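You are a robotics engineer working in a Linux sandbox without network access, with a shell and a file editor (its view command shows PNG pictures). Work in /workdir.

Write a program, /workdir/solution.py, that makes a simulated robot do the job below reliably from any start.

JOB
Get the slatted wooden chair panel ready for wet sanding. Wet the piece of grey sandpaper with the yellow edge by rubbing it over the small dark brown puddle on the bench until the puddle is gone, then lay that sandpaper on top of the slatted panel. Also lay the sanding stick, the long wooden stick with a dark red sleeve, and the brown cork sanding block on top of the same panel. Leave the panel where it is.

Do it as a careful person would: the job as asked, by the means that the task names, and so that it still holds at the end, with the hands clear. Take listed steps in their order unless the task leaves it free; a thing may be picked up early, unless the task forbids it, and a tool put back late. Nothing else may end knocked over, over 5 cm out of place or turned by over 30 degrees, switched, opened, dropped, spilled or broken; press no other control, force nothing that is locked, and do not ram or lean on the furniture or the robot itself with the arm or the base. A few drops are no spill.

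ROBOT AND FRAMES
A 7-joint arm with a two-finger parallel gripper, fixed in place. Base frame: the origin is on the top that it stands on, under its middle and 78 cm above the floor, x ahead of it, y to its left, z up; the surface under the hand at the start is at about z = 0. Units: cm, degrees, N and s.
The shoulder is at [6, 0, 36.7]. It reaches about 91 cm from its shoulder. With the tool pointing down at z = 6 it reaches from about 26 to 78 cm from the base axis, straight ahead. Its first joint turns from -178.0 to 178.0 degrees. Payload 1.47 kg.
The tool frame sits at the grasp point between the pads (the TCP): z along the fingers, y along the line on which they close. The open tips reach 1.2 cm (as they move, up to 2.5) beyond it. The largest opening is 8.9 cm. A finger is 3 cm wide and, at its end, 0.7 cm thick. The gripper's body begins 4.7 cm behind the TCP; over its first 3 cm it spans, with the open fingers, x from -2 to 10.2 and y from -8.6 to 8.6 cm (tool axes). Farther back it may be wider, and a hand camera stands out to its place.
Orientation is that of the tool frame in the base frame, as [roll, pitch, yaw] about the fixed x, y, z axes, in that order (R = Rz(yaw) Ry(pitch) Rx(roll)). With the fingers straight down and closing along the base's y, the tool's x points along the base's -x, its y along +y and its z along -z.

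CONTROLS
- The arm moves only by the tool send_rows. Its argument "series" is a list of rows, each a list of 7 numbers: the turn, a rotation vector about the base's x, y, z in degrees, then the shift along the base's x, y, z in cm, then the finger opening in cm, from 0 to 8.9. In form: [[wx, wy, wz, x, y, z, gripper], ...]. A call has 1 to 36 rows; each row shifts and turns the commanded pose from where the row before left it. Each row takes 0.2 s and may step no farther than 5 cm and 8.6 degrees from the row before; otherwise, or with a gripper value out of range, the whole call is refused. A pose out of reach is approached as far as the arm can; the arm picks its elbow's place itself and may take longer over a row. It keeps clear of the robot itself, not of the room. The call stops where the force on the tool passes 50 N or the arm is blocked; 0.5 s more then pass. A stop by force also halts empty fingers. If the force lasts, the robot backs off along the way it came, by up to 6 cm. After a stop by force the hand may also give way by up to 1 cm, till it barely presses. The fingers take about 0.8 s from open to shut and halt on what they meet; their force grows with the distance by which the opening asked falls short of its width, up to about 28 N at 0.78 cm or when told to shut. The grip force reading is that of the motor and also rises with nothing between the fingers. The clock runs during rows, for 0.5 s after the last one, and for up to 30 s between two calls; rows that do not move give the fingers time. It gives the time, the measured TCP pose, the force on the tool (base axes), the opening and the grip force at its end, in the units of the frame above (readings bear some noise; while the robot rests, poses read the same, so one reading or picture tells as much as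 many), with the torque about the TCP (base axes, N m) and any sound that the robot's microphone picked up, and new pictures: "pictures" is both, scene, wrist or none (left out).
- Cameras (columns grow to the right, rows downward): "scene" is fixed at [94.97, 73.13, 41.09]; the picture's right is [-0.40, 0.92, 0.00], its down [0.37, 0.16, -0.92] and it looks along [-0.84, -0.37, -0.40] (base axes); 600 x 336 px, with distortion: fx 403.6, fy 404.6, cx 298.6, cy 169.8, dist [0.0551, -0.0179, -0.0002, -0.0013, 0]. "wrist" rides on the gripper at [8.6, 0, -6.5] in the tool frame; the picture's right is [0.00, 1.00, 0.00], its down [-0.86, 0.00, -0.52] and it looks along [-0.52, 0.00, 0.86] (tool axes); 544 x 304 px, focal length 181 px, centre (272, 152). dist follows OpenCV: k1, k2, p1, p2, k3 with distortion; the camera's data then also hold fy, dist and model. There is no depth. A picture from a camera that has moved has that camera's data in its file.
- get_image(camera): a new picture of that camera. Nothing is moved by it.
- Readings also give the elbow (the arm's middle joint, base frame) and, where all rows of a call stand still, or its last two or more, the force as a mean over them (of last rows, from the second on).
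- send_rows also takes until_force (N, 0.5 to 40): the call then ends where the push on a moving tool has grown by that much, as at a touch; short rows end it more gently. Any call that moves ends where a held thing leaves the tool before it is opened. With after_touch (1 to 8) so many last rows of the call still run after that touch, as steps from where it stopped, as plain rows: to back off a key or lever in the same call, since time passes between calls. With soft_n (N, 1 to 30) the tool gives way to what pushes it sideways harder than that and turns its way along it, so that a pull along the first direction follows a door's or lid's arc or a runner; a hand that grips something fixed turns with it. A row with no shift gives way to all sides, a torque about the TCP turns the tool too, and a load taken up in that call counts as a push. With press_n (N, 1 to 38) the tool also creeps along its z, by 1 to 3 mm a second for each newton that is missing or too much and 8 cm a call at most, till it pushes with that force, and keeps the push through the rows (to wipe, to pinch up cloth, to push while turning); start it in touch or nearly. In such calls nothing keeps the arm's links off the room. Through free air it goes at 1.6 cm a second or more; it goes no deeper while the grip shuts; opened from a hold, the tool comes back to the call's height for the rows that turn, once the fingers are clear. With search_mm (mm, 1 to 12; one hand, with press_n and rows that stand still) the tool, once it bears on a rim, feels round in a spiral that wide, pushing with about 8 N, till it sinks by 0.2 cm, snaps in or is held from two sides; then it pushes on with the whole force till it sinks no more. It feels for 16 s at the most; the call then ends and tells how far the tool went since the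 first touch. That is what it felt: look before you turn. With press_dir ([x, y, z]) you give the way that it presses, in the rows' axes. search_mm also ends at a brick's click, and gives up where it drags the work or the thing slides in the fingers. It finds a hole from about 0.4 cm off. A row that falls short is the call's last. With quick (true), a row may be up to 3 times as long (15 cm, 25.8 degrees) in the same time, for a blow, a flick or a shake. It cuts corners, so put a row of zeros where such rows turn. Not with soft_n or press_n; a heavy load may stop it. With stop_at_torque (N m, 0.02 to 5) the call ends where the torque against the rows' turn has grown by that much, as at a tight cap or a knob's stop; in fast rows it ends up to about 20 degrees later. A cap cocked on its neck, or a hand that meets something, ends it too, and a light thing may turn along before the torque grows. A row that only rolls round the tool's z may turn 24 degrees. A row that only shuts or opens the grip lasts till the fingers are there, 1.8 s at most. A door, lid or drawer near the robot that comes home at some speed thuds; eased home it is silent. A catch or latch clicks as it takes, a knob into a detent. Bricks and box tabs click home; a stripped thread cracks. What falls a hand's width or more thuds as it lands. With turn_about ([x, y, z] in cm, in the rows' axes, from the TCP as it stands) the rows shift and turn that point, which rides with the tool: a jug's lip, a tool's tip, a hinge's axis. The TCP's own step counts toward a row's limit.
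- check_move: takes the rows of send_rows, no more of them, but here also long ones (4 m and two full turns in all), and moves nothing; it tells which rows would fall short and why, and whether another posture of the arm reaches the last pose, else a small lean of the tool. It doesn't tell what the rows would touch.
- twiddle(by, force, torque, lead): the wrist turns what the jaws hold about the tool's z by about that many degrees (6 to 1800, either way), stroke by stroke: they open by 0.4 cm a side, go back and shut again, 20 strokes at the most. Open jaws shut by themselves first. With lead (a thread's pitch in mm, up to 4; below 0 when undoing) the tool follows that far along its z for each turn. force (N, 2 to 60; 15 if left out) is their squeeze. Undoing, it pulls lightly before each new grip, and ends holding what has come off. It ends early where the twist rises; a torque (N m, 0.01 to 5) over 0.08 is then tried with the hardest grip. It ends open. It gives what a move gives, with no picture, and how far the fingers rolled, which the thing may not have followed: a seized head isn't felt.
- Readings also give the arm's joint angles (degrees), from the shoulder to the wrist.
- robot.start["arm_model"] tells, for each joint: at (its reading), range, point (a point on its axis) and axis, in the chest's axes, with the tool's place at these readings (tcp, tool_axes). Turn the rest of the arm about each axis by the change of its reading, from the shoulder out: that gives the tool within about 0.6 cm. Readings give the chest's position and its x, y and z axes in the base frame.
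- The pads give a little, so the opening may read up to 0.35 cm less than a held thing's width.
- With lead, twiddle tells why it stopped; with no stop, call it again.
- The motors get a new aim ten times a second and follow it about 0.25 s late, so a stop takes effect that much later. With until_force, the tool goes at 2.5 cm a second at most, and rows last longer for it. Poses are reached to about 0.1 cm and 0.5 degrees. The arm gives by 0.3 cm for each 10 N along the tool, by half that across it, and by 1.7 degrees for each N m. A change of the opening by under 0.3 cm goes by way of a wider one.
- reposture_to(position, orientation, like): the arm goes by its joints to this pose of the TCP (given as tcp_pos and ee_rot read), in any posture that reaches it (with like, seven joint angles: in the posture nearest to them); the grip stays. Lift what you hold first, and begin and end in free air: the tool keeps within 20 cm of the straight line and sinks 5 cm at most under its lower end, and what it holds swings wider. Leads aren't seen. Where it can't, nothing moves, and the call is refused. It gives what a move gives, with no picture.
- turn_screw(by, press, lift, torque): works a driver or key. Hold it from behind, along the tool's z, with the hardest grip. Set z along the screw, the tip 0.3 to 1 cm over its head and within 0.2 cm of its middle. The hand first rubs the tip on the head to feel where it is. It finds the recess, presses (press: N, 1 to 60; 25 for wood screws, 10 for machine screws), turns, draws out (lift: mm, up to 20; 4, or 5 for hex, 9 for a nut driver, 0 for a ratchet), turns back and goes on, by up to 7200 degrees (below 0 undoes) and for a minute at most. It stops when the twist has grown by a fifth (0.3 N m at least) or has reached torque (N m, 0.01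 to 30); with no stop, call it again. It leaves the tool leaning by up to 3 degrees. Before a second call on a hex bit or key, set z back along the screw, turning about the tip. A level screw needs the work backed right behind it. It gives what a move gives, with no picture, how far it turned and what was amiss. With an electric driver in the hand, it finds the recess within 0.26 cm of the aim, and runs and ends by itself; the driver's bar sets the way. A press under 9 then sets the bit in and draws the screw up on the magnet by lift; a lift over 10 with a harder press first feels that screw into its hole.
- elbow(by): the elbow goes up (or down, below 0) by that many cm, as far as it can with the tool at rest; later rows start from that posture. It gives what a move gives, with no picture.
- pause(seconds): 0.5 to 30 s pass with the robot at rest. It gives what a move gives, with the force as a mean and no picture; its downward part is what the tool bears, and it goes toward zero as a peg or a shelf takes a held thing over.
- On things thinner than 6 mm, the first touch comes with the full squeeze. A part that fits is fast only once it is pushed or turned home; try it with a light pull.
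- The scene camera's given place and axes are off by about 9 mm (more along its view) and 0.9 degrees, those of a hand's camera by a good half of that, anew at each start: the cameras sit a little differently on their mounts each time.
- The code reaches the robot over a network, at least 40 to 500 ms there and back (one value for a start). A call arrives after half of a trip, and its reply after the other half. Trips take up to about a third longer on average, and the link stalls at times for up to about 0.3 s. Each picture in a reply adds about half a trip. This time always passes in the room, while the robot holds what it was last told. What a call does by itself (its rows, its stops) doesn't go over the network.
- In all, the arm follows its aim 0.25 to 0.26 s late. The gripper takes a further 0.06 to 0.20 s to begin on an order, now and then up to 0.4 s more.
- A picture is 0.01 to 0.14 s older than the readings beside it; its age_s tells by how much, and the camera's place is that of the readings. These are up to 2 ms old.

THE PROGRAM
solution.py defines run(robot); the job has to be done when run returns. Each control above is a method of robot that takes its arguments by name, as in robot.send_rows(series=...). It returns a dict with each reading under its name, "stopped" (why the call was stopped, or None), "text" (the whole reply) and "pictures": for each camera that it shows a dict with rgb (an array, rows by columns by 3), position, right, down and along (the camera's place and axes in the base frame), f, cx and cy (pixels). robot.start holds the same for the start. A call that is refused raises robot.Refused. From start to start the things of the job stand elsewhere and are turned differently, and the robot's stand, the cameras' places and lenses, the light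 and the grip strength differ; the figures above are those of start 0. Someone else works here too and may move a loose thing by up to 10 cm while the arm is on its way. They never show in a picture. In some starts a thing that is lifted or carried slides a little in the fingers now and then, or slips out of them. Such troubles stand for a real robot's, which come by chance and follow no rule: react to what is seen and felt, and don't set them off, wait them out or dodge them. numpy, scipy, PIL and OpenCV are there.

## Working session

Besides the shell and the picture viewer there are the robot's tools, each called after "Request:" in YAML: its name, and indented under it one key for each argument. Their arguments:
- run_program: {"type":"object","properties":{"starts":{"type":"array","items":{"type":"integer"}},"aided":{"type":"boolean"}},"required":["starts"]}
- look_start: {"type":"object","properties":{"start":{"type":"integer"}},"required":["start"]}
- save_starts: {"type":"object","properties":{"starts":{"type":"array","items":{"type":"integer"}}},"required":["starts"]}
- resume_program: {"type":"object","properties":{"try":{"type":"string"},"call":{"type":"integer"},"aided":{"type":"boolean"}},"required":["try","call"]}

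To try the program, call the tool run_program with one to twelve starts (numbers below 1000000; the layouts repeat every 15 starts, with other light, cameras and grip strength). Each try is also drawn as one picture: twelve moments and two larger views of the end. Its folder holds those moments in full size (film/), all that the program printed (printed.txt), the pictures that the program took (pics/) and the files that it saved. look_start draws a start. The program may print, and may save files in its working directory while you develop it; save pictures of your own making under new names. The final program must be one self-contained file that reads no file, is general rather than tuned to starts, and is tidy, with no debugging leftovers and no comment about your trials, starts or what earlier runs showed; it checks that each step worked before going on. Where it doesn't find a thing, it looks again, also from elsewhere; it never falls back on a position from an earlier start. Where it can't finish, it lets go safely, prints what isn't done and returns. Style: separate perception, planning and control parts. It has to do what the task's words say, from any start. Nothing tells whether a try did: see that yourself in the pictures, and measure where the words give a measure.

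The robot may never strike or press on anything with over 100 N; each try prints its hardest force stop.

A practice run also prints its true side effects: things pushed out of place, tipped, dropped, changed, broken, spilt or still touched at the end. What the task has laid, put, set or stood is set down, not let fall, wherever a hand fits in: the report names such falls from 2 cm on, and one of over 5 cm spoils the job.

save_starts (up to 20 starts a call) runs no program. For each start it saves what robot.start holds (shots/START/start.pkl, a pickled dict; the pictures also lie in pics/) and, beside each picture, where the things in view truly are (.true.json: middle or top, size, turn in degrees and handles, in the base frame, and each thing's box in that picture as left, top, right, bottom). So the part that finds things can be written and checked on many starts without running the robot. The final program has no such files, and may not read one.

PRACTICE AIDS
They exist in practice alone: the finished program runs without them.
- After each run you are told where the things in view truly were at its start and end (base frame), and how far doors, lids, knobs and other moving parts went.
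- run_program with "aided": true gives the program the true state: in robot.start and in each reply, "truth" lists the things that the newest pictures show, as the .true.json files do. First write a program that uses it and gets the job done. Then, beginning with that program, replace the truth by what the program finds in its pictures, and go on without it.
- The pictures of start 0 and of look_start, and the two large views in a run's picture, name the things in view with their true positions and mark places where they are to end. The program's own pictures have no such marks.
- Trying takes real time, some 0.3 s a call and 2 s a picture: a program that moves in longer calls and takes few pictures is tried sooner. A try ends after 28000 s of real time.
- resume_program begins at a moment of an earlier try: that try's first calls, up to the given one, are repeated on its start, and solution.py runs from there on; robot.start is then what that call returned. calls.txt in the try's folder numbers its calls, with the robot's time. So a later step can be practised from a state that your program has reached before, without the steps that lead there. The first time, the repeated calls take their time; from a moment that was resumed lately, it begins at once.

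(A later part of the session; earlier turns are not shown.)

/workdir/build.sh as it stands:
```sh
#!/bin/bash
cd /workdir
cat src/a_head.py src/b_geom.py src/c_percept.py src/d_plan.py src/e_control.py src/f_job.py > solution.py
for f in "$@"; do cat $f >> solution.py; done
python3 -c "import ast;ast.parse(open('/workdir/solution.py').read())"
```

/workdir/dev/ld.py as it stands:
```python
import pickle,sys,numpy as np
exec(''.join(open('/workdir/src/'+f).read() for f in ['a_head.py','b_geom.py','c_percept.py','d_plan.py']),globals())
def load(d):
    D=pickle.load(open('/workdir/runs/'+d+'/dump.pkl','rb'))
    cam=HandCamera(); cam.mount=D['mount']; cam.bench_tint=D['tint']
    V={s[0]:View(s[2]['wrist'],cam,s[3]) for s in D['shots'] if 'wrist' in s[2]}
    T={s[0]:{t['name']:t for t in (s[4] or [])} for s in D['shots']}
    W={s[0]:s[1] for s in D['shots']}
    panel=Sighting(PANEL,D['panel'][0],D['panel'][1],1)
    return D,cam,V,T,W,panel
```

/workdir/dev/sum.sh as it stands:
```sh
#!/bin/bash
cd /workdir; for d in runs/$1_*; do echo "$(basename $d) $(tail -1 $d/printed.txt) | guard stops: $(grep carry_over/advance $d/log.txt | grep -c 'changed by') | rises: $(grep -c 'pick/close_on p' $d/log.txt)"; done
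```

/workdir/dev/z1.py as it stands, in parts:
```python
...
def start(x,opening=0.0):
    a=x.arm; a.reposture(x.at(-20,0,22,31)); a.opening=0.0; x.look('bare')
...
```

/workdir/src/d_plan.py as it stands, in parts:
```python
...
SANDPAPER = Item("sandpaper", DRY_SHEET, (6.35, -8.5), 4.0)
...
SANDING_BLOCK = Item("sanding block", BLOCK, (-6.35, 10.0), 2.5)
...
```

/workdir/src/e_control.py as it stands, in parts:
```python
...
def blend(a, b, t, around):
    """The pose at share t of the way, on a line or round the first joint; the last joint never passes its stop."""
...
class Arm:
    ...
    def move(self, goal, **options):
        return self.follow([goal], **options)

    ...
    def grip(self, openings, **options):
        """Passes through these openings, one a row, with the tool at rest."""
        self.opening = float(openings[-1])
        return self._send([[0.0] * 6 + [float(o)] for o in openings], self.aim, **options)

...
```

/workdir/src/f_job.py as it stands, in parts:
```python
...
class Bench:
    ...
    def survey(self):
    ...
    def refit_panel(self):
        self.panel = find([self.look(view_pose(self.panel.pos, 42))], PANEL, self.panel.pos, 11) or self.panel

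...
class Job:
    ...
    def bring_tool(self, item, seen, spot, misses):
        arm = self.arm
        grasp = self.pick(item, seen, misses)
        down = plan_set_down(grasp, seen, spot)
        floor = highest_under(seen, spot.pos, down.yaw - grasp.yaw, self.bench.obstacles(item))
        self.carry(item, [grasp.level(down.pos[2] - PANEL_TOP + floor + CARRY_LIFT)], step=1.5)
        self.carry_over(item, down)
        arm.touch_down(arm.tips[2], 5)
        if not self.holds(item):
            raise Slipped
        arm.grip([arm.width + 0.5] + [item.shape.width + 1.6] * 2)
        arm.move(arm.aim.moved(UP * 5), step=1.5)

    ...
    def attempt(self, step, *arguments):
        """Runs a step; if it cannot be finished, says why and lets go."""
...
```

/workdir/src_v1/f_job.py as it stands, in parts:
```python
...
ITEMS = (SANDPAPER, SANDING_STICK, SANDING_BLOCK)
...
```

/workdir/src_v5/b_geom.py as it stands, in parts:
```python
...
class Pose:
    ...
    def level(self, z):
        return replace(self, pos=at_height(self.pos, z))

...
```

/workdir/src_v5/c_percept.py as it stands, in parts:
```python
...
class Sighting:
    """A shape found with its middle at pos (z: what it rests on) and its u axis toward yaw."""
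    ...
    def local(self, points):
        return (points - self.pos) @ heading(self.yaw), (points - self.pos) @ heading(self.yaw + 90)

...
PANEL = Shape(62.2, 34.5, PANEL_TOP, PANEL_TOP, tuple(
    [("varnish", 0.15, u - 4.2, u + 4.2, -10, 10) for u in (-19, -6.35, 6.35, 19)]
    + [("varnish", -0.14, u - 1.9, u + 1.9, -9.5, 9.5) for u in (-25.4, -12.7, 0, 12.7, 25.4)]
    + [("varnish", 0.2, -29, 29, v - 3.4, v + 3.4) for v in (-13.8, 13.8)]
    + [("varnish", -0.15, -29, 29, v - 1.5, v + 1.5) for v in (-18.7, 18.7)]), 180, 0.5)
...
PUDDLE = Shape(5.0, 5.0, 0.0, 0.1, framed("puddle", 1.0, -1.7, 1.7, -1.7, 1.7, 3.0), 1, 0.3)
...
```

Request:
run_program:
  starts: [698,743,593,2048,2001,2011,2042,2013]
  aided: true

```text
start 698: the program ran to its end; ended at 134 s after 58 calls; force stops 0; side effects: none; picture: runs/054_start698/film.png
truly, at the start (base frame, cm): grey sandpaper middle [62.0, 28.0, 0.2], its own corners [[68.2, 30.9, 0.4], [61.2, 34.1, 0.2], [56.4, 25.5, 1.1], [62.8, 21.5, 0.0]], 100% lying open; slatted chair panel middle [21.7, 43.0, 1.4], turned 47.0 degrees; sanding stick middle [48.5, 28.5, 1.4], turned 51.0 degrees; sanding block middle [24.5, 8.0, 1.5], turned -94.0 degrees
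truly, at the end (base frame, cm): grey sandpaper middle [62.0, 28.0, 0.2], its own corners [[68.2, 30.9, 0.4], [61.2, 34.1, 0.2], [56.4, 25.5, 1.1], [62.8, 21.5, 0.0]], 100% lying open; slatted chair panel middle [21.7, 43.0, 1.4], turned 47.0 degrees; sanding stick middle [22.8, 41.9, 4.1], turned 47.0 degrees; sanding block middle [25.1, 31.6, 4.2], turned -133.0 degrees
Not done: wipe up the puddle; lay the sandpaper on the panel
bring_tool:Missed@34

start 743: the program ran to its end; ended at 138 s after 58 calls; force stops 0; side effects: none; picture: runs/054_start743/film.png
truly, at the start (base frame, cm): grey sandpaper middle [62.0, 28.0, 0.2], its own corners [[68.2, 30.9, 0.4], [61.2, 34.1, 0.2], [56.4, 25.5, 1.1], [62.8, 21.5, 0.0]], 100% lying open; slatted chair panel middle [21.7, 43.0, 1.4], turned 47.0 degrees; sanding stick middle [48.5, 28.5, 1.4], turned 51.0 degrees; sanding block middle [24.5, 8.0, 1.5], turned -93.0 degrees; crumpled sandpaper scrap middle [58.3, -0.4, 0.4], its own corners [[59.9, 0.0, 0.1], [57.7, 1.1, 0.0], [56.6, -0.9, 0.0], [59.1, -1.8, 0.1]], 100% lying open; crumpled paper scrap middle [63.6, 0.9, 0.6], its own corners [[65.8, 3.4, 0.3], [61.9, 4.2, 0.4], [61.4, -2.0, 0.0], [66.0, -2.4, 0.1]], 100% lying open
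truly, at the end (base frame, cm): grey sandpaper middle [62.0, 28.0, 0.2], its own corners [[68.2, 30.9, 0.4], [61.2, 34.1, 0.2], [56.4, 25.5, 1.1], [62.8, 21.5, 0.0]], 100% lying open; slatted chair panel middle [21.7, 43.0, 1.4], turned 47.0 degrees; sanding stick middle [23.3, 41.1, 4.1], turned 47.0 degrees; sanding block middle [25.3, 31.6, 4.2], turned -133.0 degrees
Not done: wipe up the puddle; lay the sandpaper on the panel
bring_tool:Missed@34

start 593: the program ran to its end; ended at 142 s after 58 calls; force stops 0; side effects: none; picture: runs/054_start593/film.png
truly, at the start (base frame, cm): grey sandpaper middle [62.0, 28.0, 0.2], its own corners [[68.2, 30.9, 0.4], [61.2, 34.1, 0.2], [56.4, 25.5, 1.1], [62.8, 21.5, 0.0]], 100% lying open; slatted chair panel middle [21.7, 43.0, 1.4], turned 47.0 degrees; sanding stick middle [48.5, 28.5, 1.4], turned 51.0 degrees; sanding block middle [24.5, 8.0, 1.5], turned -94.0 degrees; crumpled sandpaper scrap middle [58.3, -0.4, 0.4], its own corners [[59.9, 0.0, 0.1], [57.7, 1.1, 0.0], [56.6, -0.9, 0.0], [59.1, -1.8, 0.1]], 100% lying open; crumpled paper scrap middle [63.6, 0.9, 0.6], its own corners [[65.8, 3.4, 0.3], [61.9, 4.2, 0.4], [61.4, -2.0, 0.0], [66.0, -2.4, 0.1]], 100% lying open
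truly, at the end (base frame, cm): grey sandpaper middle [62.0, 28.0, 0.2], its own corners [[68.2, 30.9, 0.4], [61.2, 34.1, 0.2], [56.4, 25.5, 1.1], [62.8, 21.5, 0.0]], 100% lying open; slatted chair panel middle [21.7, 43.0, 1.4], turned 47.0 degrees; sanding stick middle [23.0, 41.0, 4.1], turned 47.0 degrees; sanding block middle [25.1, 31.6, 4.2], turned -132.0 degrees
Not done: wipe up the puddle; lay the sandpaper on the panel
bring_tool:Missed@34

start 2048: the program ran to its end; ended at 144 s after 58 calls; force stops 0; side effects: none; picture: runs/054_start2048/film.png
truly, at the start (base frame, cm): grey sandpaper middle [62.0, 28.0, 0.2], its own corners [[68.2, 30.9, 0.4], [61.2, 34.1, 0.2], [56.4, 25.5, 1.1], [62.8, 21.5, 0.0]], 100% lying open; slatted chair panel middle [21.7, 43.0, 1.4], turned 47.0 degrees; sanding stick middle [48.5, 28.5, 1.4], turned 51.0 degrees; sanding block middle [24.5, 8.0, 1.5], turned -93.0 degrees
truly, at the end (base frame, cm): grey sandpaper middle [62.0, 28.0, 0.2], its own corners [[68.2, 30.9, 0.4], [61.2, 34.1, 0.2], [56.4, 25.5, 1.1], [62.8, 21.5, 0.0]], 100% lying open; slatted chair panel middle [21.7, 43.0, 1.4], turned 47.0 degrees; sanding stick middle [22.9, 41.3, 4.1], turned 47.0 degrees; sanding block middle [25.0, 31.6, 4.2], turned -133.0 degrees
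Not done: wipe up the puddle; lay the sandpaper on the panel
bring_tool:Missed@34

start 2001: the program ran to its end; ended at 134 s after 56 calls; force stops 0; side effects: none; picture: runs/054_start2001/film.png
truly, at the start (base frame, cm): grey sandpaper middle [54.0, 63.6, 0.2], its own corners [[56.4, 70.0, 0.4], [49.2, 67.3, 0.2], [51.9, 57.9, 1.1], [59.2, 59.6, 0.0]], 100% lying open; slatted chair panel middle [15.0, 45.8, 1.4], turned 92.0 degrees; sanding stick middle [41.0, 48.1, 1.4], turned 100.0 degrees; sanding block middle [40.3, 21.0, 1.5], turned -122.0 degrees
truly, at the end (base frame, cm): grey sandpaper middle [54.0, 63.6, 0.2], its own corners [[56.4, 70.0, 0.4], [49.2, 67.3, 0.2], [51.9, 57.9, 1.1], [59.2, 59.6, 0.0]], 100% lying open; slatted chair panel middle [15.0, 45.8, 1.4], turned 92.0 degrees; sanding stick middle [17.2, 45.1, 4.1], turned 92.0 degrees; sanding block middle [25.3, 39.9, 4.2], turned -88.0 degrees
Not done: wipe up the puddle; lay the sandpaper on the panel
bring_tool:Missed@33

start 2011: the program ran to its end; ended at 129 s after 47 calls; force stops 0; side effects: none; picture: runs/054_start2011/film.png
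truly, at the start (base frame, cm): grey sandpaper middle [49.0, 63.6, 0.2], its own corners [[51.4, 70.0, 0.4], [44.2, 67.4, 0.2], [46.9, 57.9, 1.1], [54.2, 59.6, 0.0]], 100% lying open; slatted chair panel middle [10.0, 45.8, 1.4], turned 92.0 degrees; sanding stick middle [36.2, 50.7, 1.4], turned -80.0 degrees; sanding block middle [39.0, 19.6, 1.5], turned -146.0 degrees
truly, at the end (base frame, cm): grey sandpaper middle [49.0, 63.6, 0.2], its own corners [[51.4, 70.0, 0.4], [44.2, 67.4, 0.2], [46.9, 57.9, 1.1], [54.2, 59.6, 0.0]], 100% lying open; slatted chair panel middle [10.0, 45.8, 1.4], turned 92.0 degrees; sanding stick middle [12.2, 46.2, 4.1], turned -88.0 degrees; sanding block middle [20.6, 40.1, 4.2], turned -89.0 degrees
Not done: wipe up the puddle; lay the sandpaper on the panel

start 2042: the program ran to its end; ended at 150 s after 58 calls; force stops 0; side effects: none; picture: runs/054_start2042/film.png
truly, at the start (base frame, cm): grey sandpaper middle [54.0, 63.6, 0.2], its own corners [[56.4, 70.0, 0.4], [49.2, 67.3, 0.2], [51.9, 57.9, 1.1], [59.2, 59.6, 0.0]], 100% lying open; slatted chair panel middle [15.0, 45.8, 1.4], turned 92.0 degrees; sanding stick middle [37.9, 56.2, 1.4], turned 87.0 degrees; sanding block middle [41.8, 24.1, 1.5], turned 117.0 degrees
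truly, at the end (base frame, cm): grey sandpaper middle [54.0, 63.6, 0.2], its own corners [[56.4, 70.0, 0.4], [49.2, 67.3, 0.2], [51.9, 57.9, 1.1], [59.2, 59.6, 0.0]], 100% lying open; slatted chair panel middle [15.0, 45.8, 1.4], turned 92.0 degrees; sanding stick middle [17.3, 45.1, 4.1], turned 92.0 degrees; sanding block middle [25.4, 39.8, 4.2], turned 92.0 degrees
Not done: wipe up the puddle; lay the sandpaper on the panel
bring_tool:Slipped@21

start 2013: the program ran to its end; ended at 121 s after 47 calls; force stops 0; side effects: none; picture: runs/054_start2013/film.png
truly, at the start (base frame, cm): grey sandpaper middle [54.0, 63.6, 0.2], its own corners [[56.4, 70.0, 0.4], [49.2, 67.3, 0.2], [51.9, 57.9, 1.1], [59.2, 59.6, 0.0]], 100% lying open; slatted chair panel middle [15.0, 45.8, 1.4], turned 92.0 degrees; sanding stick middle [40.5, 48.0, 1.4], turned 93.0 degrees; sanding block middle [42.4, 16.9, 1.5], turned -100.0 degrees
truly, at the end (base frame, cm): grey sandpaper middle [54.0, 63.6, 0.2], its own corners [[56.4, 70.0, 0.4], [49.2, 67.3, 0.2], [51.9, 57.9, 1.1], [59.2, 59.6, 0.0]], 100% lying open; slatted chair panel middle [15.0, 45.8, 1.4], turned 92.0 degrees; sanding stick middle [17.2, 45.2, 4.1], turned 92.0 degrees; sanding block middle [25.5, 40.0, 4.2], turned -88.0 degrees
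Not done: wipe up the puddle; lay the sandpaper on the panel
```

```bash
cd /workdir && dev/sum.sh 054; grep -h "close_on" runs/054_start698/log.txt runs/054_start2001/log.txt runs/054_start2011/log.txt | cut -c1-120
```

```text
054_start2001 bring_tool:Missed@33 | guard stops: 0 | rises: 0
054_start2011  | guard stops: 0 | rises: 0
054_start2013  | guard stops: 0 | rises: 0
054_start2042 bring_tool:Slipped@21 | guard stops: 0 | rises: 0
054_start2048 bring_tool:Missed@34 | guard stops: 0 | rises: 0
054_start593 bring_tool:Missed@34 | guard stops: 0 | rises: 0
054_start698 bring_tool:Missed@34 | guard stops: 0 | rises: 0
054_start743 bring_tool:Missed@34 | guard stops: 0 | rises: 0
18 t55.4 bring_tool/pick/close_on/grip p[49.83, 30.41, 2.78] F[0.0, -0.4, 1.3] w2.86 g27.8   
19 t56.6 pick/close_on/squeeze/grip p[49.82, 30.41, 2.78] F[-0.1, -0.5, 0.7] w2.86 g28.1   
45 t106.7 bring_tool/pick/close_on/grip p[31.38, 10.86, 2.18] F[0.5, 0.1, 1.1] w6.18 g27.8   
46 t107.9 pick/close_on/squeeze/grip p[31.37, 10.86, 2.18] F[0.0, 0.6, 0.4] w6.18 g28.1   
18 t56.8 bring_tool/pick/close_on/grip p[40.44, 50.87, 2.93] F[-0.4, -0.2, 1.5] w2.84 g27.9   
19 t58.0 pick/close_on/squeeze/grip p[40.44, 50.87, 2.93] F[0.1, 0.1, 1.3] w2.84 g27.8   
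43 t102.3 bring_tool/pick/close_on/grip p[41.3, 14.37, 2.5] F[0.1, -0.8, -0.4] w6.18 g27.2   
44 t103.6 pick/close_on/squeeze/grip p[41.3, 14.37, 2.5] F[0.6, 0.6, 0.2] w6.18 g27.8   
18 t59.5 bring_tool/pick/close_on/grip p[36.64, 48.29, 2.89] F[0.4, -0.8, -0.3] w2.86 g28.0   
19 t60.8 pick/close_on/squeeze/grip p[36.64, 48.29, 2.89] F[0.0, -0.2, 0.0] w2.86 g27.6   
34 t96.1 bring_tool/pick/close_on/grip p[38.72, 19.54, 2.47] F[0.2, -0.2, 0.9] w6.22 g27.9   
35 t97.5 pick/close_on/squeeze/grip p[38.72, 19.54, 2.47] F[0.7, -0.6, -0.3] w6.22 g27.8   
```

```bash
cd /workdir && sed -i 's/arm.touch_down(arm.tips\[2\], 5)/arm.touch_down(arm.tips[2], 10)/' src/f_job.py && cat > dev/n7.py <<'E'

import os, re
DS=(-0.5,0.3,0.8,1.3,1.8,2.3,2.8,3.6)
_over=Job.carry_over; _done=set()
def _co(self,item,goal):
    if item in _done: return _over(self,item,goal)
    _done.add(item); arm=self.arm; p=self.bench.panel
    k=int(re.findall(r'start(\d+)',os.getcwd())[0]); d=DS[k%len(DS)]*(1 if item is SANDING_BLOCK else 0.5)
    g=goal.level(arm.aim.pos[2])
    q=next(q for q in (blend(arm.aim,g,t,False) for t in np.linspace(0,1,300)) if abs(p.local(q.pos)[1])-PANEL.width/2<d)
    arm.move(q,step=2.5); arm.grip([item.shape.width+1.2]*2); arm.grip([0.0]*3); print('dropped',item.name,d); raise Slipped
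Job.carry_over=_co
def _do(self):
    b=self.bench; b.survey(); b.puddle=Sighting(PUDDLE,b.seen[SANDPAPER].pos,0,1)
    for _ in range(3):
        if not any([self.attempt(self.bring,i) for i in ITEMS[1:]]): break
        b.refit_panel()
Job.do=_do
E
./build.sh dev/n7.py dev/hook.py; cat > dev/drop.sh <<'E'
#!/bin/bash
cd /workdir; for d in runs/$1_*; do echo "$(basename $d)"; grep -A8 "raised Slipped" $d/log.txt | grep "look/grip" | sed 's/.*stick/   stick/' | cut -c1-100; done
E
chmod +x dev/drop.sh
```

```text
(no output)
```

Request:
run_program:
  starts: [2400,2401,2402,2403,2404,2405,2406,2407]
  aided: true

```text
start 2400: the program ran to its end; ended at 196 s after 96 calls; force stops 0; side effects: none; picture: runs/055_start2400/film.png
truly, at the start (base frame, cm): grey sandpaper middle [49.0, 63.6, 0.2], its own corners [[51.4, 70.0, 0.4], [44.2, 67.3, 0.2], [46.9, 57.9, 1.1], [54.2, 59.6, 0.0]], 100% lying open; slatted chair panel middle [10.0, 45.8, 1.4], turned 92.0 degrees; sanding stick middle [35.3, 51.8, 1.4], turned -82.0 degrees; sanding block middle [39.9, 16.6, 1.5], turned -8.0 degrees
truly, at the end (base frame, cm): grey sandpaper middle [49.0, 63.6, 0.2], its own corners [[51.4, 70.0, 0.4], [44.2, 67.3, 0.2], [46.9, 57.9, 1.1], [54.2, 59.6, 0.0]], 100% lying open; slatted chair panel middle [10.0, 45.8, 1.4], turned 92.0 degrees; sanding stick middle [12.7, 46.2, 4.1], turned -88.0 degrees; sanding block middle [20.6, 39.9, 4.2], turned 92.0 degrees
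dropped sanding stick -0.25
dropped sanding block -0.5
Not done: wipe up the puddle; lay the sandpaper on the panel
bring_tool:Slipped@23 bring_tool:Slipped@52 bring_tool:Missed@61 bring_tool:Missed@69

start 2401: the program ran to its end; ended at 213 s after 96 calls; force stops 0; side effects: none; picture: runs/055_start2401/film.png
truly, at the start (base frame, cm): grey sandpaper middle [49.0, 63.6, 0.2], its own corners [[51.4, 70.0, 0.4], [44.2, 67.3, 0.2], [46.9, 57.9, 1.1], [54.2, 59.6, 0.0]], 100% lying open; slatted chair panel middle [10.0, 45.8, 1.4], turned 92.0 degrees; sanding stick middle [36.2, 50.7, 1.4], turned -80.0 degrees; sanding block middle [39.0, 19.6, 1.5], turned -146.0 degrees
truly, at the end (base frame, cm): grey sandpaper middle [49.0, 63.6, 0.2], its own corners [[51.4, 70.0, 0.4], [44.2, 67.3, 0.2], [46.9, 57.9, 1.1], [54.2, 59.6, 0.0]], 100% lying open; slatted chair panel middle [10.0, 45.8, 1.4], turned 92.0 degrees; sanding stick middle [12.2, 46.6, 4.1], turned -88.0 degrees; sanding block middle [20.5, 40.0, 4.2], turned -88.0 degrees
dropped sanding stick 0.15
dropped sanding block 0.3
Not done: wipe up the puddle; lay the sandpaper on the panel
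bring_tool:Slipped@23 bring_tool:Slipped@54 bring_tool:Missed@61 bring_tool:Missed@69

start 2402: the program ran to its end; ended at 189 s after 93 calls; force stops 0; side effects: none; picture: runs/055_start2402/film.png
truly, at the start (base frame, cm): grey sandpaper middle [54.0, 63.6, 0.2], its own corners [[56.4, 70.0, 0.4], [49.2, 67.3, 0.2], [51.9, 57.9, 1.1], [59.2, 59.6, 0.0]], 100% lying open; slatted chair panel middle [15.0, 45.8, 1.4], turned 92.0 degrees; sanding stick middle [37.9, 56.2, 1.4], turned 87.0 degrees; sanding block middle [41.8, 24.1, 1.5], turned 117.0 degrees; crumpled sandpaper scrap middle [71.6, 40.9, 0.4], its own corners [[72.4, 42.3, 0.1], [70.0, 41.5, 0.0], [70.7, 39.3, 0.0], [73.0, 40.5, 0.1]], 100% lying open; crumpled paper scrap middle [74.4, 45.5, 0.6], its own corners [[74.1, 48.9, 0.3], [70.9, 46.7, 0.4], [74.8, 42.0, 0.0], [78.3, 44.9, 0.1]], 100% lying open
truly, at the end (base frame, cm): grey sandpaper middle [54.0, 63.6, 0.2], its own corners [[56.4, 70.0, 0.4], [49.2, 67.3, 0.2], [51.9, 57.9, 1.1], [59.2, 59.6, 0.0]], 100% lying open; slatted chair panel middle [15.0, 45.8, 1.4], turned 92.0 degrees; sanding stick middle [17.1, 45.3, 4.1], turned 92.0 degrees; sanding block middle [25.6, 39.9, 4.2], turned 91.0 degrees
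dropped sanding stick 0.4
dropped sanding block 0.8
Not done: wipe up the puddle; lay the sandpaper on the panel
bring_tool:Slipped@23 bring_tool:Missed@51 bring_tool:Slipped@66

start 2403: the program ran to its end; ended at 180 s after 81 calls; force stops 0; side effects: none; picture: runs/055_start2403/film.png
truly, at the start (base frame, cm): grey sandpaper middle [54.0, 63.6, 0.2], its own corners [[56.4, 70.0, 0.4], [49.2, 67.3, 0.2], [51.9, 57.9, 1.1], [59.2, 59.6, 0.0]], 100% lying open; slatted chair panel middle [15.0, 45.8, 1.4], turned 92.0 degrees; sanding stick middle [40.5, 48.0, 1.4], turned 93.0 degrees; sanding block middle [42.4, 16.9, 1.5], turned -100.0 degrees
truly, at the end (base frame, cm): grey sandpaper middle [54.0, 63.6, 0.2], its own corners [[56.4, 70.0, 0.4], [49.2, 67.3, 0.2], [51.9, 57.9, 1.1], [59.2, 59.6, 0.0]], 100% lying open; slatted chair panel middle [15.0, 45.8, 1.4], turned 92.0 degrees; sanding stick middle [17.3, 44.5, 4.1], turned 92.0 degrees; sanding block middle [25.5, 39.7, 4.2], turned -88.0 degrees
dropped sanding stick 0.65
dropped sanding block 1.3
Not done: wipe up the puddle; lay the sandpaper on the panel
bring_tool:Slipped@23 bring_tool:Slipped@54

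start 2404: the program ran to its end; ended at 176 s after 81 calls; force stops 0; side effects: none; picture: runs/055_start2404/film.png
truly, at the start (base frame, cm): grey sandpaper middle [59.0, 63.6, 0.2], its own corners [[61.4, 70.0, 0.4], [54.2, 67.3, 0.2], [56.9, 57.9, 1.1], [64.2, 59.6, 0.0]], 100% lying open; slatted chair panel middle [20.0, 45.8, 1.4], turned 92.0 degrees; sanding stick middle [46.2, 50.7, 1.4], turned -80.0 degrees; sanding block middle [49.0, 23.3, 1.5], turned -46.0 degrees
truly, at the end (base frame, cm): grey sandpaper middle [59.0, 63.6, 0.2], its own corners [[61.4, 70.0, 0.4], [54.2, 67.3, 0.2], [56.9, 57.9, 1.1], [64.2, 59.6, 0.0]], 100% lying open; slatted chair panel middle [20.0, 45.8, 1.4], turned 92.0 degrees; sanding stick middle [22.2, 46.5, 4.1], turned -88.0 degrees; sanding block middle [30.3, 39.9, 4.2], turned 91.0 degrees
dropped sanding stick 0.9
dropped sanding block 1.8
Not done: wipe up the puddle; lay the sandpaper on the panel
bring_tool:Slipped@23 bring_tool:Slipped@54

start 2405: the program ran to its end; ended at 218 s after 96 calls; force stops 0; side effects: none; picture: runs/055_start2405/film.png
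truly, at the start (base frame, cm): grey sandpaper middle [59.0, 63.6, 0.2], its own corners [[61.4, 70.0, 0.4], [54.2, 67.3, 0.2], [56.9, 57.9, 1.1], [64.2, 59.6, 0.0]], 100% lying open; slatted chair panel middle [20.0, 45.8, 1.4], turned 92.0 degrees; sanding stick middle [48.5, 53.3, 1.4], turned 101.0 degrees; sanding block middle [52.9, 24.0, 1.5], turned 154.0 degrees; glossy amber crest board middle [-23.8, 59.6, 4.1], turned 109.0 degrees
truly, at the end (base frame, cm): grey sandpaper middle [59.0, 63.6, 0.2], its own corners [[61.4, 70.0, 0.4], [54.2, 67.3, 0.2], [56.9, 57.9, 1.1], [64.2, 59.6, 0.0]], 100% lying open; slatted chair panel middle [20.0, 45.8, 1.4], turned 92.0 degrees; sanding stick middle [22.1, 45.1, 4.1], turned 91.0 degrees; sanding block middle [30.4, 39.6, 4.2], turned -88.0 degrees
dropped sanding stick 1.15
dropped sanding block 2.3
Not done: wipe up the puddle; lay the sandpaper on the panel
bring_tool:Slipped@23 bring_tool:Missed@30 bring_tool:Missed@38 bring_tool:Slipped@67

start 2406: the program ran to its end; ended at 228 s after 94 calls; force stops 0; side effects: none; picture: runs/055_start2406/film.png
truly, at the start (base frame, cm): grey sandpaper middle [54.0, 63.6, 0.2], its own corners [[56.4, 70.0, 0.4], [49.2, 67.3, 0.2], [51.9, 57.9, 1.1], [59.2, 59.6, 0.0]], 100% lying open; slatted chair panel middle [15.0, 45.8, 1.4], turned 92.0 degrees; sanding stick middle [41.0, 48.1, 1.4], turned 100.0 degrees; sanding block middle [40.3, 21.0, 1.5], turned -122.0 degrees
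truly, at the end (base frame, cm): grey sandpaper middle [54.0, 63.6, 0.2], its own corners [[56.4, 70.0, 0.4], [49.2, 67.3, 0.2], [51.9, 57.9, 1.1], [59.2, 59.6, 0.0]], 100% lying open; slatted chair panel middle [15.0, 45.8, 1.4], turned 92.0 degrees; sanding stick middle [17.2, 45.2, 4.1], turned 92.0 degrees; sanding block middle [25.7, 40.0, 4.2], turned -88.0 degrees
dropped sanding stick 1.4
dropped sanding block 2.8
Not done: wipe up the puddle; lay the sandpaper on the panel
bring_tool:Slipped@23 bring_tool:Missed@30 bring_tool:Missed@38 bring_tool:Slipped@67

start 2407: the program ran to its end; ended at 232 s after 123 calls; force stops 0; side effects: none; picture: runs/055_start2407/film.png
truly, at the start (base frame, cm): grey sandpaper middle [49.0, 63.6, 0.2], its own corners [[51.4, 70.0, 0.4], [44.2, 67.3, 0.2], [46.9, 57.9, 1.1], [54.2, 59.6, 0.0]], 100% lying open; slatted chair panel middle [10.0, 45.8, 1.4], turned 92.0 degrees; sanding stick middle [33.6, 50.9, 1.4], turned -85.0 degrees; sanding block middle [42.7, 24.6, 1.5], turned 69.0 degrees
truly, at the end (base frame, cm): grey sandpaper middle [49.0, 63.6, 0.2], its own corners [[51.4, 70.0, 0.4], [44.2, 67.3, 0.2], [46.9, 57.9, 1.1], [54.2, 59.6, 0.0]], 100% lying open; slatted chair panel middle [10.0, 45.8, 1.4], turned 92.0 degrees; sanding stick middle [12.3, 46.4, 4.1], turned -88.0 degrees; sanding block middle [20.5, 39.8, 4.2], turned 92.0 degrees
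dropped sanding stick 1.8
dropped sanding block 3.6
Not done: wipe up the puddle; lay the sandpaper on the panel
bring_tool:Slipped@23 bring_tool:Missed@30 bring_tool:Missed@38 bring_tool:Missed@66 bring_tool:Slipped@81 bring_tool:Missed@88 bring_tool:Missed@96
```

```bash
cd /workdir && dev/drop.sh 055
```

```text
055_start2400
   stick[30.5, 50.8, 1.4]y-88 t59 block[39.9, 16.6, 1.5]y-8 t0
   stick[30.5, 50.8, 1.4]y-88 t59 block[39.9, 16.6, 1.5]y-8 t0
   stick[12.7, 46.2, 4.1]y-88 t59 block[32.3, 28.1, 1.5]y96 t0
   stick[12.7, 46.2, 4.1]y-88 t59 block[32.3, 28.1, 1.5]y96 t0
055_start2401
   stick[33.5, 49.5, 1.4]y-88 t180 block[39.0, 19.6, 1.5]y-146 t0
   stick[33.5, 49.5, 1.4]y-88 t180 block[39.0, 19.6, 1.5]y-146 t0
   stick[12.2, 46.6, 4.1]y-88 t180 block[31.9, 30.2, 1.5]y-78 t0
   stick[12.2, 46.6, 4.1]y-88 t180 block[31.9, 30.2, 1.5]y-78 t0
055_start2402
   stick[36.1, 52.9, 1.4]y94 t90 block[41.8, 24.1, 1.5]y117 t0
   stick[36.1, 52.9, 1.4]y94 t90 block[41.8, 24.1, 1.5]y117 t0
   stick[17.1, 45.3, 4.1]y92 t90 block[37.7, 36.0, 1.5]y84 t0
   stick[17.1, 45.3, 4.1]y92 t90 block[37.7, 36.0, 1.5]y84 t0
055_start2403
   stick[40.2, 47.1, 1.4]y93 t121 block[42.4, 16.9, 1.5]y-100 t0
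   stick[40.2, 47.1, 1.4]y93 t121 block[42.4, 16.9, 1.5]y-100 t0
   stick[17.3, 44.5, 4.1]y92 t121 block[38.6, 27.7, 1.5]y-100 t0
   stick[17.3, 44.5, 4.1]y92 t121 block[38.6, 27.7, 1.5]y-100 t0
055_start2404
   stick[45.2, 50.2, 1.4]y-85 t121 block[49.0, 23.3, 1.5]y-46 t0
   stick[45.2, 50.2, 1.4]y-85 t121 block[49.0, 23.3, 1.5]y-46 t0
   stick[22.2, 46.5, 4.1]y-88 t121 block[41.2, 31.2, 3.2]y17 t17
   stick[22.2, 46.5, 4.1]y-88 t121 block[41.2, 31.2, 3.2]y17 t17
055_start2405
   stick[40.3, 50.3, 1.4]y92 t29 block[52.9, 24.0, 1.5]y154 t0
   stick[40.3, 50.3, 1.4]y92 t29 block[52.9, 24.0, 1.5]y154 t0
   stick[22.1, 45.1, 4.1]y91 t0 block[45.9, 29.7, 1.5]y-108 t0
   stick[22.1, 45.1, 4.1]y91 t0 block[45.9, 29.7, 1.5]y-108 t0
055_start2406
   stick[34.6, 47.3, 1.4]y94 t0 block[40.3, 21.0, 1.5]y-122 t0
   stick[34.6, 47.3, 1.4]y94 t0 block[40.3, 21.0, 1.5]y-122 t0
   stick[17.2, 45.2, 4.1]y92 t0 block[38.1, 25.7, 1.5]y-90 t0
   stick[17.2, 45.2, 4.1]y92 t0 block[38.1, 25.7, 1.5]y-90 t0
055_start2407
   stick[29.1, 50.2, 1.4]y-86 t0 block[42.7, 24.6, 1.5]y69 t0
   stick[29.1, 50.2, 1.4]y-86 t0 block[42.7, 24.6, 1.5]y69 t0
   stick[12.3, 46.4, 4.1]y-88 t0 block[31.8, 26.1, 1.5]y94 t0
   stick[12.3, 46.4, 4.1]y-88 t0 block[31.8, 26.1, 1.5]y94 t0
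```

```bash
cd /workdir && rm -rf src_v6 && cp -r src src_v6 && ./build.sh && cp solution.py final_candidate_2.py && ./build.sh dev/hook.py
```

```text
(no output)
```

Request:
run_program:
  starts: [3000,3001,3002,3003,3004,3005,3006,3007,3008,3009,3023,3038]

```text
start 3000: the program ran to its end; ended at 251 s after 93 calls; force stops 0; side effects: none; picture: runs/056_start3000/film.png
truly, at the start (base frame, cm): grey sandpaper middle [49.0, 63.6, 0.2], its own corners [[51.4, 70.0, 0.4], [44.2, 67.3, 0.2], [46.9, 57.9, 1.1], [54.2, 59.6, 0.0]], 100% lying open; slatted chair panel middle [10.0, 45.8, 1.4], turned 92.0 degrees; sanding stick middle [35.3, 51.8, 1.4], turned -82.0 degrees; sanding block middle [39.9, 16.6, 1.5], turned -8.0 degrees
truly, at the end (base frame, cm): grey sandpaper middle [1.7, 53.3, 3.3], its own corners [[-1.4, 59.0, 4.5], [-3.2, 51.9, 2.7], [4.3, 47.9, 3.2], [7.2, 54.9, 2.7]], 93% lying open; slatted chair panel middle [10.0, 45.8, 1.4], turned 92.0 degrees; sanding stick middle [12.1, 46.2, 4.1], turned -88.0 degrees; sanding block middle [20.6, 39.9, 4.2], turned 92.0 degrees
Done.
left0.004

start 3001: the program ran to its end; ended at 237 s after 93 calls; force stops 0; side effects: none; picture: runs/056_start3001/film.png
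truly, at the start (base frame, cm): grey sandpaper middle [49.0, 63.6, 0.2], its own corners [[51.4, 70.0, 0.4], [44.2, 67.3, 0.2], [46.9, 57.9, 1.1], [54.2, 59.6, 0.0]], 100% lying open; slatted chair panel middle [10.0, 45.8, 1.4], turned 92.0 degrees; sanding stick middle [36.2, 50.7, 1.4], turned -80.0 degrees; sanding block middle [39.0, 19.6, 1.5], turned -146.0 degrees; glossy amber crest board middle [-33.8, 59.6, 4.1], turned 109.0 degrees
truly, at the end (base frame, cm): grey sandpaper middle [1.9, 53.1, 3.4], its own corners [[-1.1, 58.9, 4.5], [-2.9, 51.7, 2.7], [4.2, 47.7, 3.1], [7.3, 54.6, 2.9]], 88% lying open; slatted chair panel middle [10.0, 45.8, 1.4], turned 92.0 degrees; sanding stick middle [12.3, 46.2, 4.1], turned -88.0 degrees; sanding block middle [20.6, 39.8, 4.2], turned -88.0 degrees
Done.
left0.006

start 3002: the program ran to its end; ended at 254 s after 93 calls; force stops 0; side effects: none; picture: runs/056_start3002/film.png
truly, at the start (base frame, cm): grey sandpaper middle [54.0, 63.6, 0.2], its own corners [[56.4, 70.0, 0.4], [49.2, 67.4, 0.2], [51.9, 57.9, 1.1], [59.2, 59.6, 0.0]], 100% lying open; slatted chair panel middle [15.0, 45.8, 1.4], turned 92.0 degrees; sanding stick middle [37.9, 56.2, 1.4], turned 87.0 degrees; sanding block middle [41.8, 24.1, 1.5], turned 117.0 degrees
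truly, at the end (base frame, cm): grey sandpaper middle [7.2, 53.0, 3.3], its own corners [[5.0, 59.2, 3.8], [2.1, 52.3, 2.8], [8.5, 47.3, 3.8], [12.7, 53.3, 3.1]], 89% lying open; slatted chair panel middle [15.0, 45.8, 1.4], turned 92.0 degrees; sanding stick middle [17.2, 45.0, 4.1], turned 92.0 degrees; sanding block middle [25.4, 39.7, 4.2], turned 92.0 degrees
Done.
left0.003

start 3003: the program ran to its end; ended at 247 s after 93 calls; force stops 0; side effects: none; picture: runs/056_start3003/film.png
truly, at the start (base frame, cm): grey sandpaper middle [54.0, 63.6, 0.2], its own corners [[56.4, 70.0, 0.4], [49.2, 67.3, 0.2], [51.9, 57.9, 1.1], [59.2, 59.6, 0.0]], 100% lying open; slatted chair panel middle [15.0, 45.8, 1.4], turned 92.0 degrees; sanding stick middle [40.5, 48.0, 1.4], turned 93.0 degrees; sanding block middle [42.4, 16.9, 1.5], turned -100.0 degrees; glossy amber crest board middle [-28.8, 59.6, 4.1], turned 109.0 degrees
truly, at the end (base frame, cm): grey sandpaper middle [6.8, 53.5, 3.4], its own corners [[4.2, 59.6, 4.3], [1.6, 52.5, 2.7], [8.7, 47.9, 3.6], [12.5, 54.1, 3.1]], 94% lying open; slatted chair panel middle [15.0, 45.8, 1.4], turned 92.0 degrees; sanding stick middle [17.0, 45.1, 4.1], turned 92.0 degrees; sanding block middle [25.2, 39.8, 4.2], turned -88.0 degrees
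Done.
left0.025

start 3004: the program ran to its end; ended at 245 s after 94 calls; force stops 0; side effects: none; picture: runs/056_start3004/film.png
truly, at the start (base frame, cm): grey sandpaper middle [59.0, 63.6, 0.2], its own corners [[61.4, 70.0, 0.4], [54.2, 67.3, 0.2], [56.9, 57.9, 1.1], [64.2, 59.6, 0.0]], 100% lying open; slatted chair panel middle [20.0, 45.8, 1.4], turned 92.0 degrees; sanding stick middle [46.2, 50.7, 1.4], turned -80.0 degrees; sanding block middle [49.0, 23.3, 1.5], turned -46.0 degrees; crumpled sandpaper scrap middle [76.6, 40.9, 0.4], its own corners [[77.4, 42.3, 0.1], [75.0, 41.5, 0.0], [75.7, 39.3, 0.0], [78.0, 40.5, 0.1]], 100% lying open
truly, at the end (base frame, cm): grey sandpaper middle [10.7, 53.6, 3.4], its own corners [[9.0, 60.0, 4.1], [5.6, 53.2, 2.7], [11.4, 47.8, 3.0], [16.5, 53.5, 3.2]], 92% lying open; slatted chair panel middle [20.0, 45.8, 1.4], turned 92.0 degrees; sanding stick middle [22.0, 46.1, 4.1], turned -89.0 degrees; sanding block middle [29.9, 40.2, 4.2], turned 92.0 degrees
Done.
left0.008

start 3005: the program ran to its end; ended at 265 s after 93 calls; force stops 0; side effects: none; picture: runs/056_start3005/film.png
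truly, at the start (base frame, cm): grey sandpaper middle [59.0, 63.6, 0.2], its own corners [[61.4, 70.0, 0.4], [54.2, 67.3, 0.2], [56.9, 57.9, 1.1], [64.2, 59.6, 0.0]], 100% lying open; slatted chair panel middle [20.0, 45.8, 1.4], turned 92.0 degrees; sanding stick middle [48.5, 53.3, 1.4], turned 101.0 degrees; sanding block middle [52.9, 24.0, 1.5], turned 154.0 degrees
truly, at the end (base frame, cm): grey sandpaper middle [11.1, 52.9, 3.3], its own corners [[8.7, 59.2, 3.3], [5.7, 52.1, 3.0], [12.2, 47.2, 3.4], [17.2, 52.9, 3.8]], 99% lying open; slatted chair panel middle [20.0, 45.8, 1.4], turned 92.0 degrees; sanding stick middle [22.1, 45.2, 4.1], turned 92.0 degrees; sanding block middle [30.4, 39.9, 4.2], turned -88.0 degrees
Done.
left0.013

start 3006: the program ran to its end; ended at 246 s after 96 calls; force stops 0; side effects: none; picture: runs/056_start3006/film.png
truly, at the start (base frame, cm): grey sandpaper middle [54.0, 63.6, 0.2], its own corners [[56.4, 70.0, 0.4], [49.2, 67.3, 0.2], [51.9, 57.9, 1.1], [59.2, 59.6, 0.0]], 100% lying open; slatted chair panel middle [15.0, 45.8, 1.4], turned 92.0 degrees; sanding stick middle [41.0, 48.1, 1.4], turned 100.0 degrees; sanding block middle [40.3, 21.0, 1.5], turned -122.0 degrees
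truly, at the end (base frame, cm): grey sandpaper middle [6.6, 53.3, 3.3], its own corners [[4.3, 59.5, 4.2], [1.5, 52.4, 2.7], [8.3, 47.6, 3.0], [12.4, 54.0, 3.3]], 95% lying open; slatted chair panel middle [15.0, 45.8, 1.4], turned 92.0 degrees; sanding stick middle [17.1, 45.1, 4.1], turned 92.0 degrees; sanding block middle [25.2, 40.0, 4.2], turned -88.0 degrees
Done.
left0.028

start 3007: the program ran to its end; ended at 270 s after 93 calls; force stops 0; side effects: none; picture: runs/056_start3007/film.png
truly, at the start (base frame, cm): grey sandpaper middle [49.0, 63.6, 0.2], its own corners [[51.4, 70.0, 0.4], [44.2, 67.3, 0.2], [46.9, 57.9, 1.1], [54.2, 59.6, 0.0]], 100% lying open; slatted chair panel middle [10.0, 45.8, 1.4], turned 92.0 degrees; sanding stick middle [33.6, 50.9, 1.4], turned -85.0 degrees; sanding block middle [42.7, 24.6, 1.5], turned 69.0 degrees
truly, at the end (base frame, cm): grey sandpaper middle [2.0, 53.4, 3.3], its own corners [[-0.7, 59.5, 3.8], [-3.2, 52.3, 2.7], [4.1, 47.8, 3.5], [7.6, 54.4, 3.1]], 89% lying open; slatted chair panel middle [10.0, 45.8, 1.4], turned 92.0 degrees; sanding stick middle [12.4, 46.3, 4.1], turned -88.0 degrees; sanding block middle [20.6, 40.0, 4.2], turned 92.0 degrees
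Done.
left0.006

start 3008: the program ran to its end; ended at 285 s after 124 calls; force stops 0; side effects: none; picture: runs/056_start3008/film.png
truly, at the start (base frame, cm): grey sandpaper middle [62.0, 28.0, 0.2], its own corners [[68.2, 30.9, 0.4], [61.2, 34.1, 0.2], [56.4, 25.5, 1.1], [62.8, 21.5, 0.0]], 100% lying open; slatted chair panel middle [21.7, 43.0, 1.4], turned 47.0 degrees; sanding stick middle [48.5, 28.5, 1.4], turned 51.0 degrees; sanding block middle [24.5, 8.0, 1.5], turned -94.0 degrees
truly, at the end (base frame, cm): grey sandpaper middle [20.5, 54.6, 3.3], its own corners [[19.7, 61.1, 4.2], [15.4, 54.9, 2.7], [20.8, 48.7, 3.5], [26.3, 53.8, 2.8]], 93% lying open; slatted chair panel middle [21.7, 43.0, 1.4], turned 47.0 degrees; sanding stick middle [22.8, 41.2, 4.1], turned 47.0 degrees; sanding block middle [24.8, 31.5, 4.2], turned -133.0 degrees
Done.
left0.008 bring_tool:Missed@72 bring_tool:Missed@82 bring_tool:Missed@92

start 3009: the program ran to its end; ended at 244 s after 94 calls; force stops 0; side effects: none; picture: runs/056_start3009/film.png
truly, at the start (base frame, cm): grey sandpaper middle [54.0, 63.6, 0.2], its own corners [[56.4, 70.0, 0.4], [49.2, 67.3, 0.2], [51.9, 57.9, 1.1], [59.2, 59.6, 0.0]], 100% lying open; slatted chair panel middle [15.0, 45.8, 1.4], turned 92.0 degrees; sanding stick middle [41.2, 50.7, 1.4], turned -80.0 degrees; sanding block middle [38.8, 19.3, 1.5], turned 96.0 degrees; crumpled sandpaper scrap middle [71.6, 40.9, 0.4], its own corners [[72.4, 42.3, 0.1], [70.0, 41.5, 0.0], [70.7, 39.3, 0.0], [73.0, 40.5, 0.1]], 100% lying open; crumpled paper scrap middle [74.4, 45.5, 0.6], its own corners [[74.1, 48.9, 0.3], [70.9, 46.7, 0.4], [74.8, 42.0, 0.0],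 [78.3, 44.9, 0.1]], 100% lying open
truly, at the end (base frame, cm): grey sandpaper middle [6.1, 53.1, 3.3], its own corners [[4.0, 59.4, 4.1], [0.9, 52.5, 2.7], [7.7, 47.3, 3.5], [12.0, 53.5, 2.7]], 95% lying open; slatted chair panel middle [15.0, 45.8, 1.4], turned 92.0 degrees; sanding stick middle [17.1, 46.2, 4.1], turned -88.0 degrees; sanding block middle [25.9, 40.0, 4.2], turned 92.0 degrees
Done.
left0.005

start 3023: the program ran to its end; ended at 273 s after 103 calls; force stops 0; side effects: none; picture: runs/056_start3023/film.png
truly, at the start (base frame, cm): grey sandpaper middle [62.0, 28.0, 0.2], its own corners [[68.2, 30.9, 0.4], [61.2, 34.1, 0.2], [56.4, 25.5, 1.1], [62.8, 21.5, 0.0]], 100% lying open; slatted chair panel middle [21.7, 43.0, 1.4], turned 47.0 degrees; sanding stick middle [48.5, 28.5, 1.4], turned 51.0 degrees; sanding block middle [24.5, 8.0, 1.5], turned -93.0 degrees; crumpled sandpaper scrap middle [58.3, -0.4, 0.4], its own corners [[59.9, 0.0, 0.1], [57.7, 1.1, 0.0], [56.6, -0.9, 0.0], [59.1, -1.8, 0.1]], 100% lying open; crumpled paper scrap middle [63.6, 0.9, 0.6], its own corners [[65.8, 3.4, 0.3], [61.9, 4.2, 0.4], [61.4, -2.0, 0.0], [66.0, -2.4, 0.1]], 100% lying open
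truly, at the end (base frame, cm): grey sandpaper middle [20.5, 54.8, 3.3], its own corners [[19.9, 61.3, 4.3], [15.3, 55.4, 2.7], [20.6, 48.8, 3.2], [26.2, 53.9, 2.7]], 92% lying open; slatted chair panel middle [21.7, 43.0, 1.4], turned 47.0 degrees; sanding stick middle [22.7, 41.1, 4.1], turned 47.0 degrees; sanding block middle [25.0, 31.5, 4.2], turned -133.0 degrees
Done.
left0.009 bring_tool:Missed@71

start 3038: the program ran to its end; ended at 260 s after 105 calls; force stops 0; side effects: none; picture: runs/056_start3038/film.png
truly, at the start (base frame, cm): grey sandpaper middle [62.0, 28.0, 0.2], its own corners [[68.2, 30.9, 0.4], [61.2, 34.1, 0.2], [56.4, 25.5, 1.1], [62.8, 21.5, 0.0]], 100% lying open; slatted chair panel middle [21.7, 43.0, 1.4], turned 47.0 degrees; sanding stick middle [48.5, 28.5, 1.4], turned 51.0 degrees; sanding block middle [24.5, 8.0, 1.5], turned -94.0 degrees; crumpled sandpaper scrap middle [58.3, -0.4, 0.4], its own corners [[59.9, 0.0, 0.1], [57.7, 1.1, 0.0], [56.6, -0.9, 0.0], [59.1, -1.8, 0.1]], 100% lying open; crumpled paper scrap middle [63.6, 0.9, 0.6], its own corners [[65.8, 3.4, 0.3], [61.9, 4.2, 0.4], [61.4, -2.0, 0.0], [66.0, -2.4, 0.1]], 100% lying open
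truly, at the end (base frame, cm): grey sandpaper middle [21.3, 54.5, 3.3], its own corners [[20.6, 61.0, 4.0], [16.2, 54.9, 2.7], [21.6, 48.5, 3.3], [27.0, 53.6, 2.7]], 92% lying open; slatted chair panel middle [21.7, 43.0, 1.4], turned 47.0 degrees; sanding stick middle [23.0, 41.4, 4.1], turned 47.0 degrees; sanding block middle [24.9, 31.5, 4.2], turned -132.0 degrees
Done.
left0.013 bring_tool:Missed@73
```

```bash
cd /workdir && dev/sum.sh 056; python3 dev/res4.py '056_*' | tail -1
```

```text
056_start3000 left0.004 | guard stops: 0 | rises: 0
056_start3001 left0.006 | guard stops: 0 | rises: 0
056_start3002 left0.003 | guard stops: 0 | rises: 0
056_start3003 left0.025 | guard stops: 0 | rises: 0
056_start3004 left0.008 | guard stops: 0 | rises: 0
056_start3005 left0.013 | guard stops: 0 | rises: 0
056_start3006 left0.028 | guard stops: 1 | rises: 0
056_start3007 left0.006 | guard stops: 0 | rises: 0
056_start3008 left0.008 bring_tool:Missed@72 bring_tool:Missed@82 bring_tool:Missed@92 | guard stops: 0 | rises: 0
056_start3009 left0.005 | guard stops: 0 | rises: 0
056_start3023 left0.009 bring_tool:Missed@71 | guard stops: 0 | rises: 0
056_start3038 left0.013 bring_tool:Missed@73 | guard stops: 0 | rises: 0
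mean [10.  13.3  4.8  1. ]
```

```bash
cd /workdir && cat build.sh && ./build.sh && md5sum solution.py final_candidate_2.py && wc solution.py && ls runs | tail -5
```

```text
#!/bin/bash
cd /workdir
cat src/a_head.py src/b_geom.py src/c_percept.py src/d_plan.py src/e_control.py src/f_job.py > solution.py
for f in "$@"; do cat $f >> solution.py; done
python3 -c "import ast;ast.parse(open('/workdir/solution.py').read())"
399ee4b42b95f0b8e86c4fe75a67878f  solution.py
399ee4b42b95f0b8e86c4fe75a67878f  final_candidate_2.py
 1108  5989 50240 solution.py
056_start3007
056_start3008
056_start3009
056_start3023
056_start3038
```

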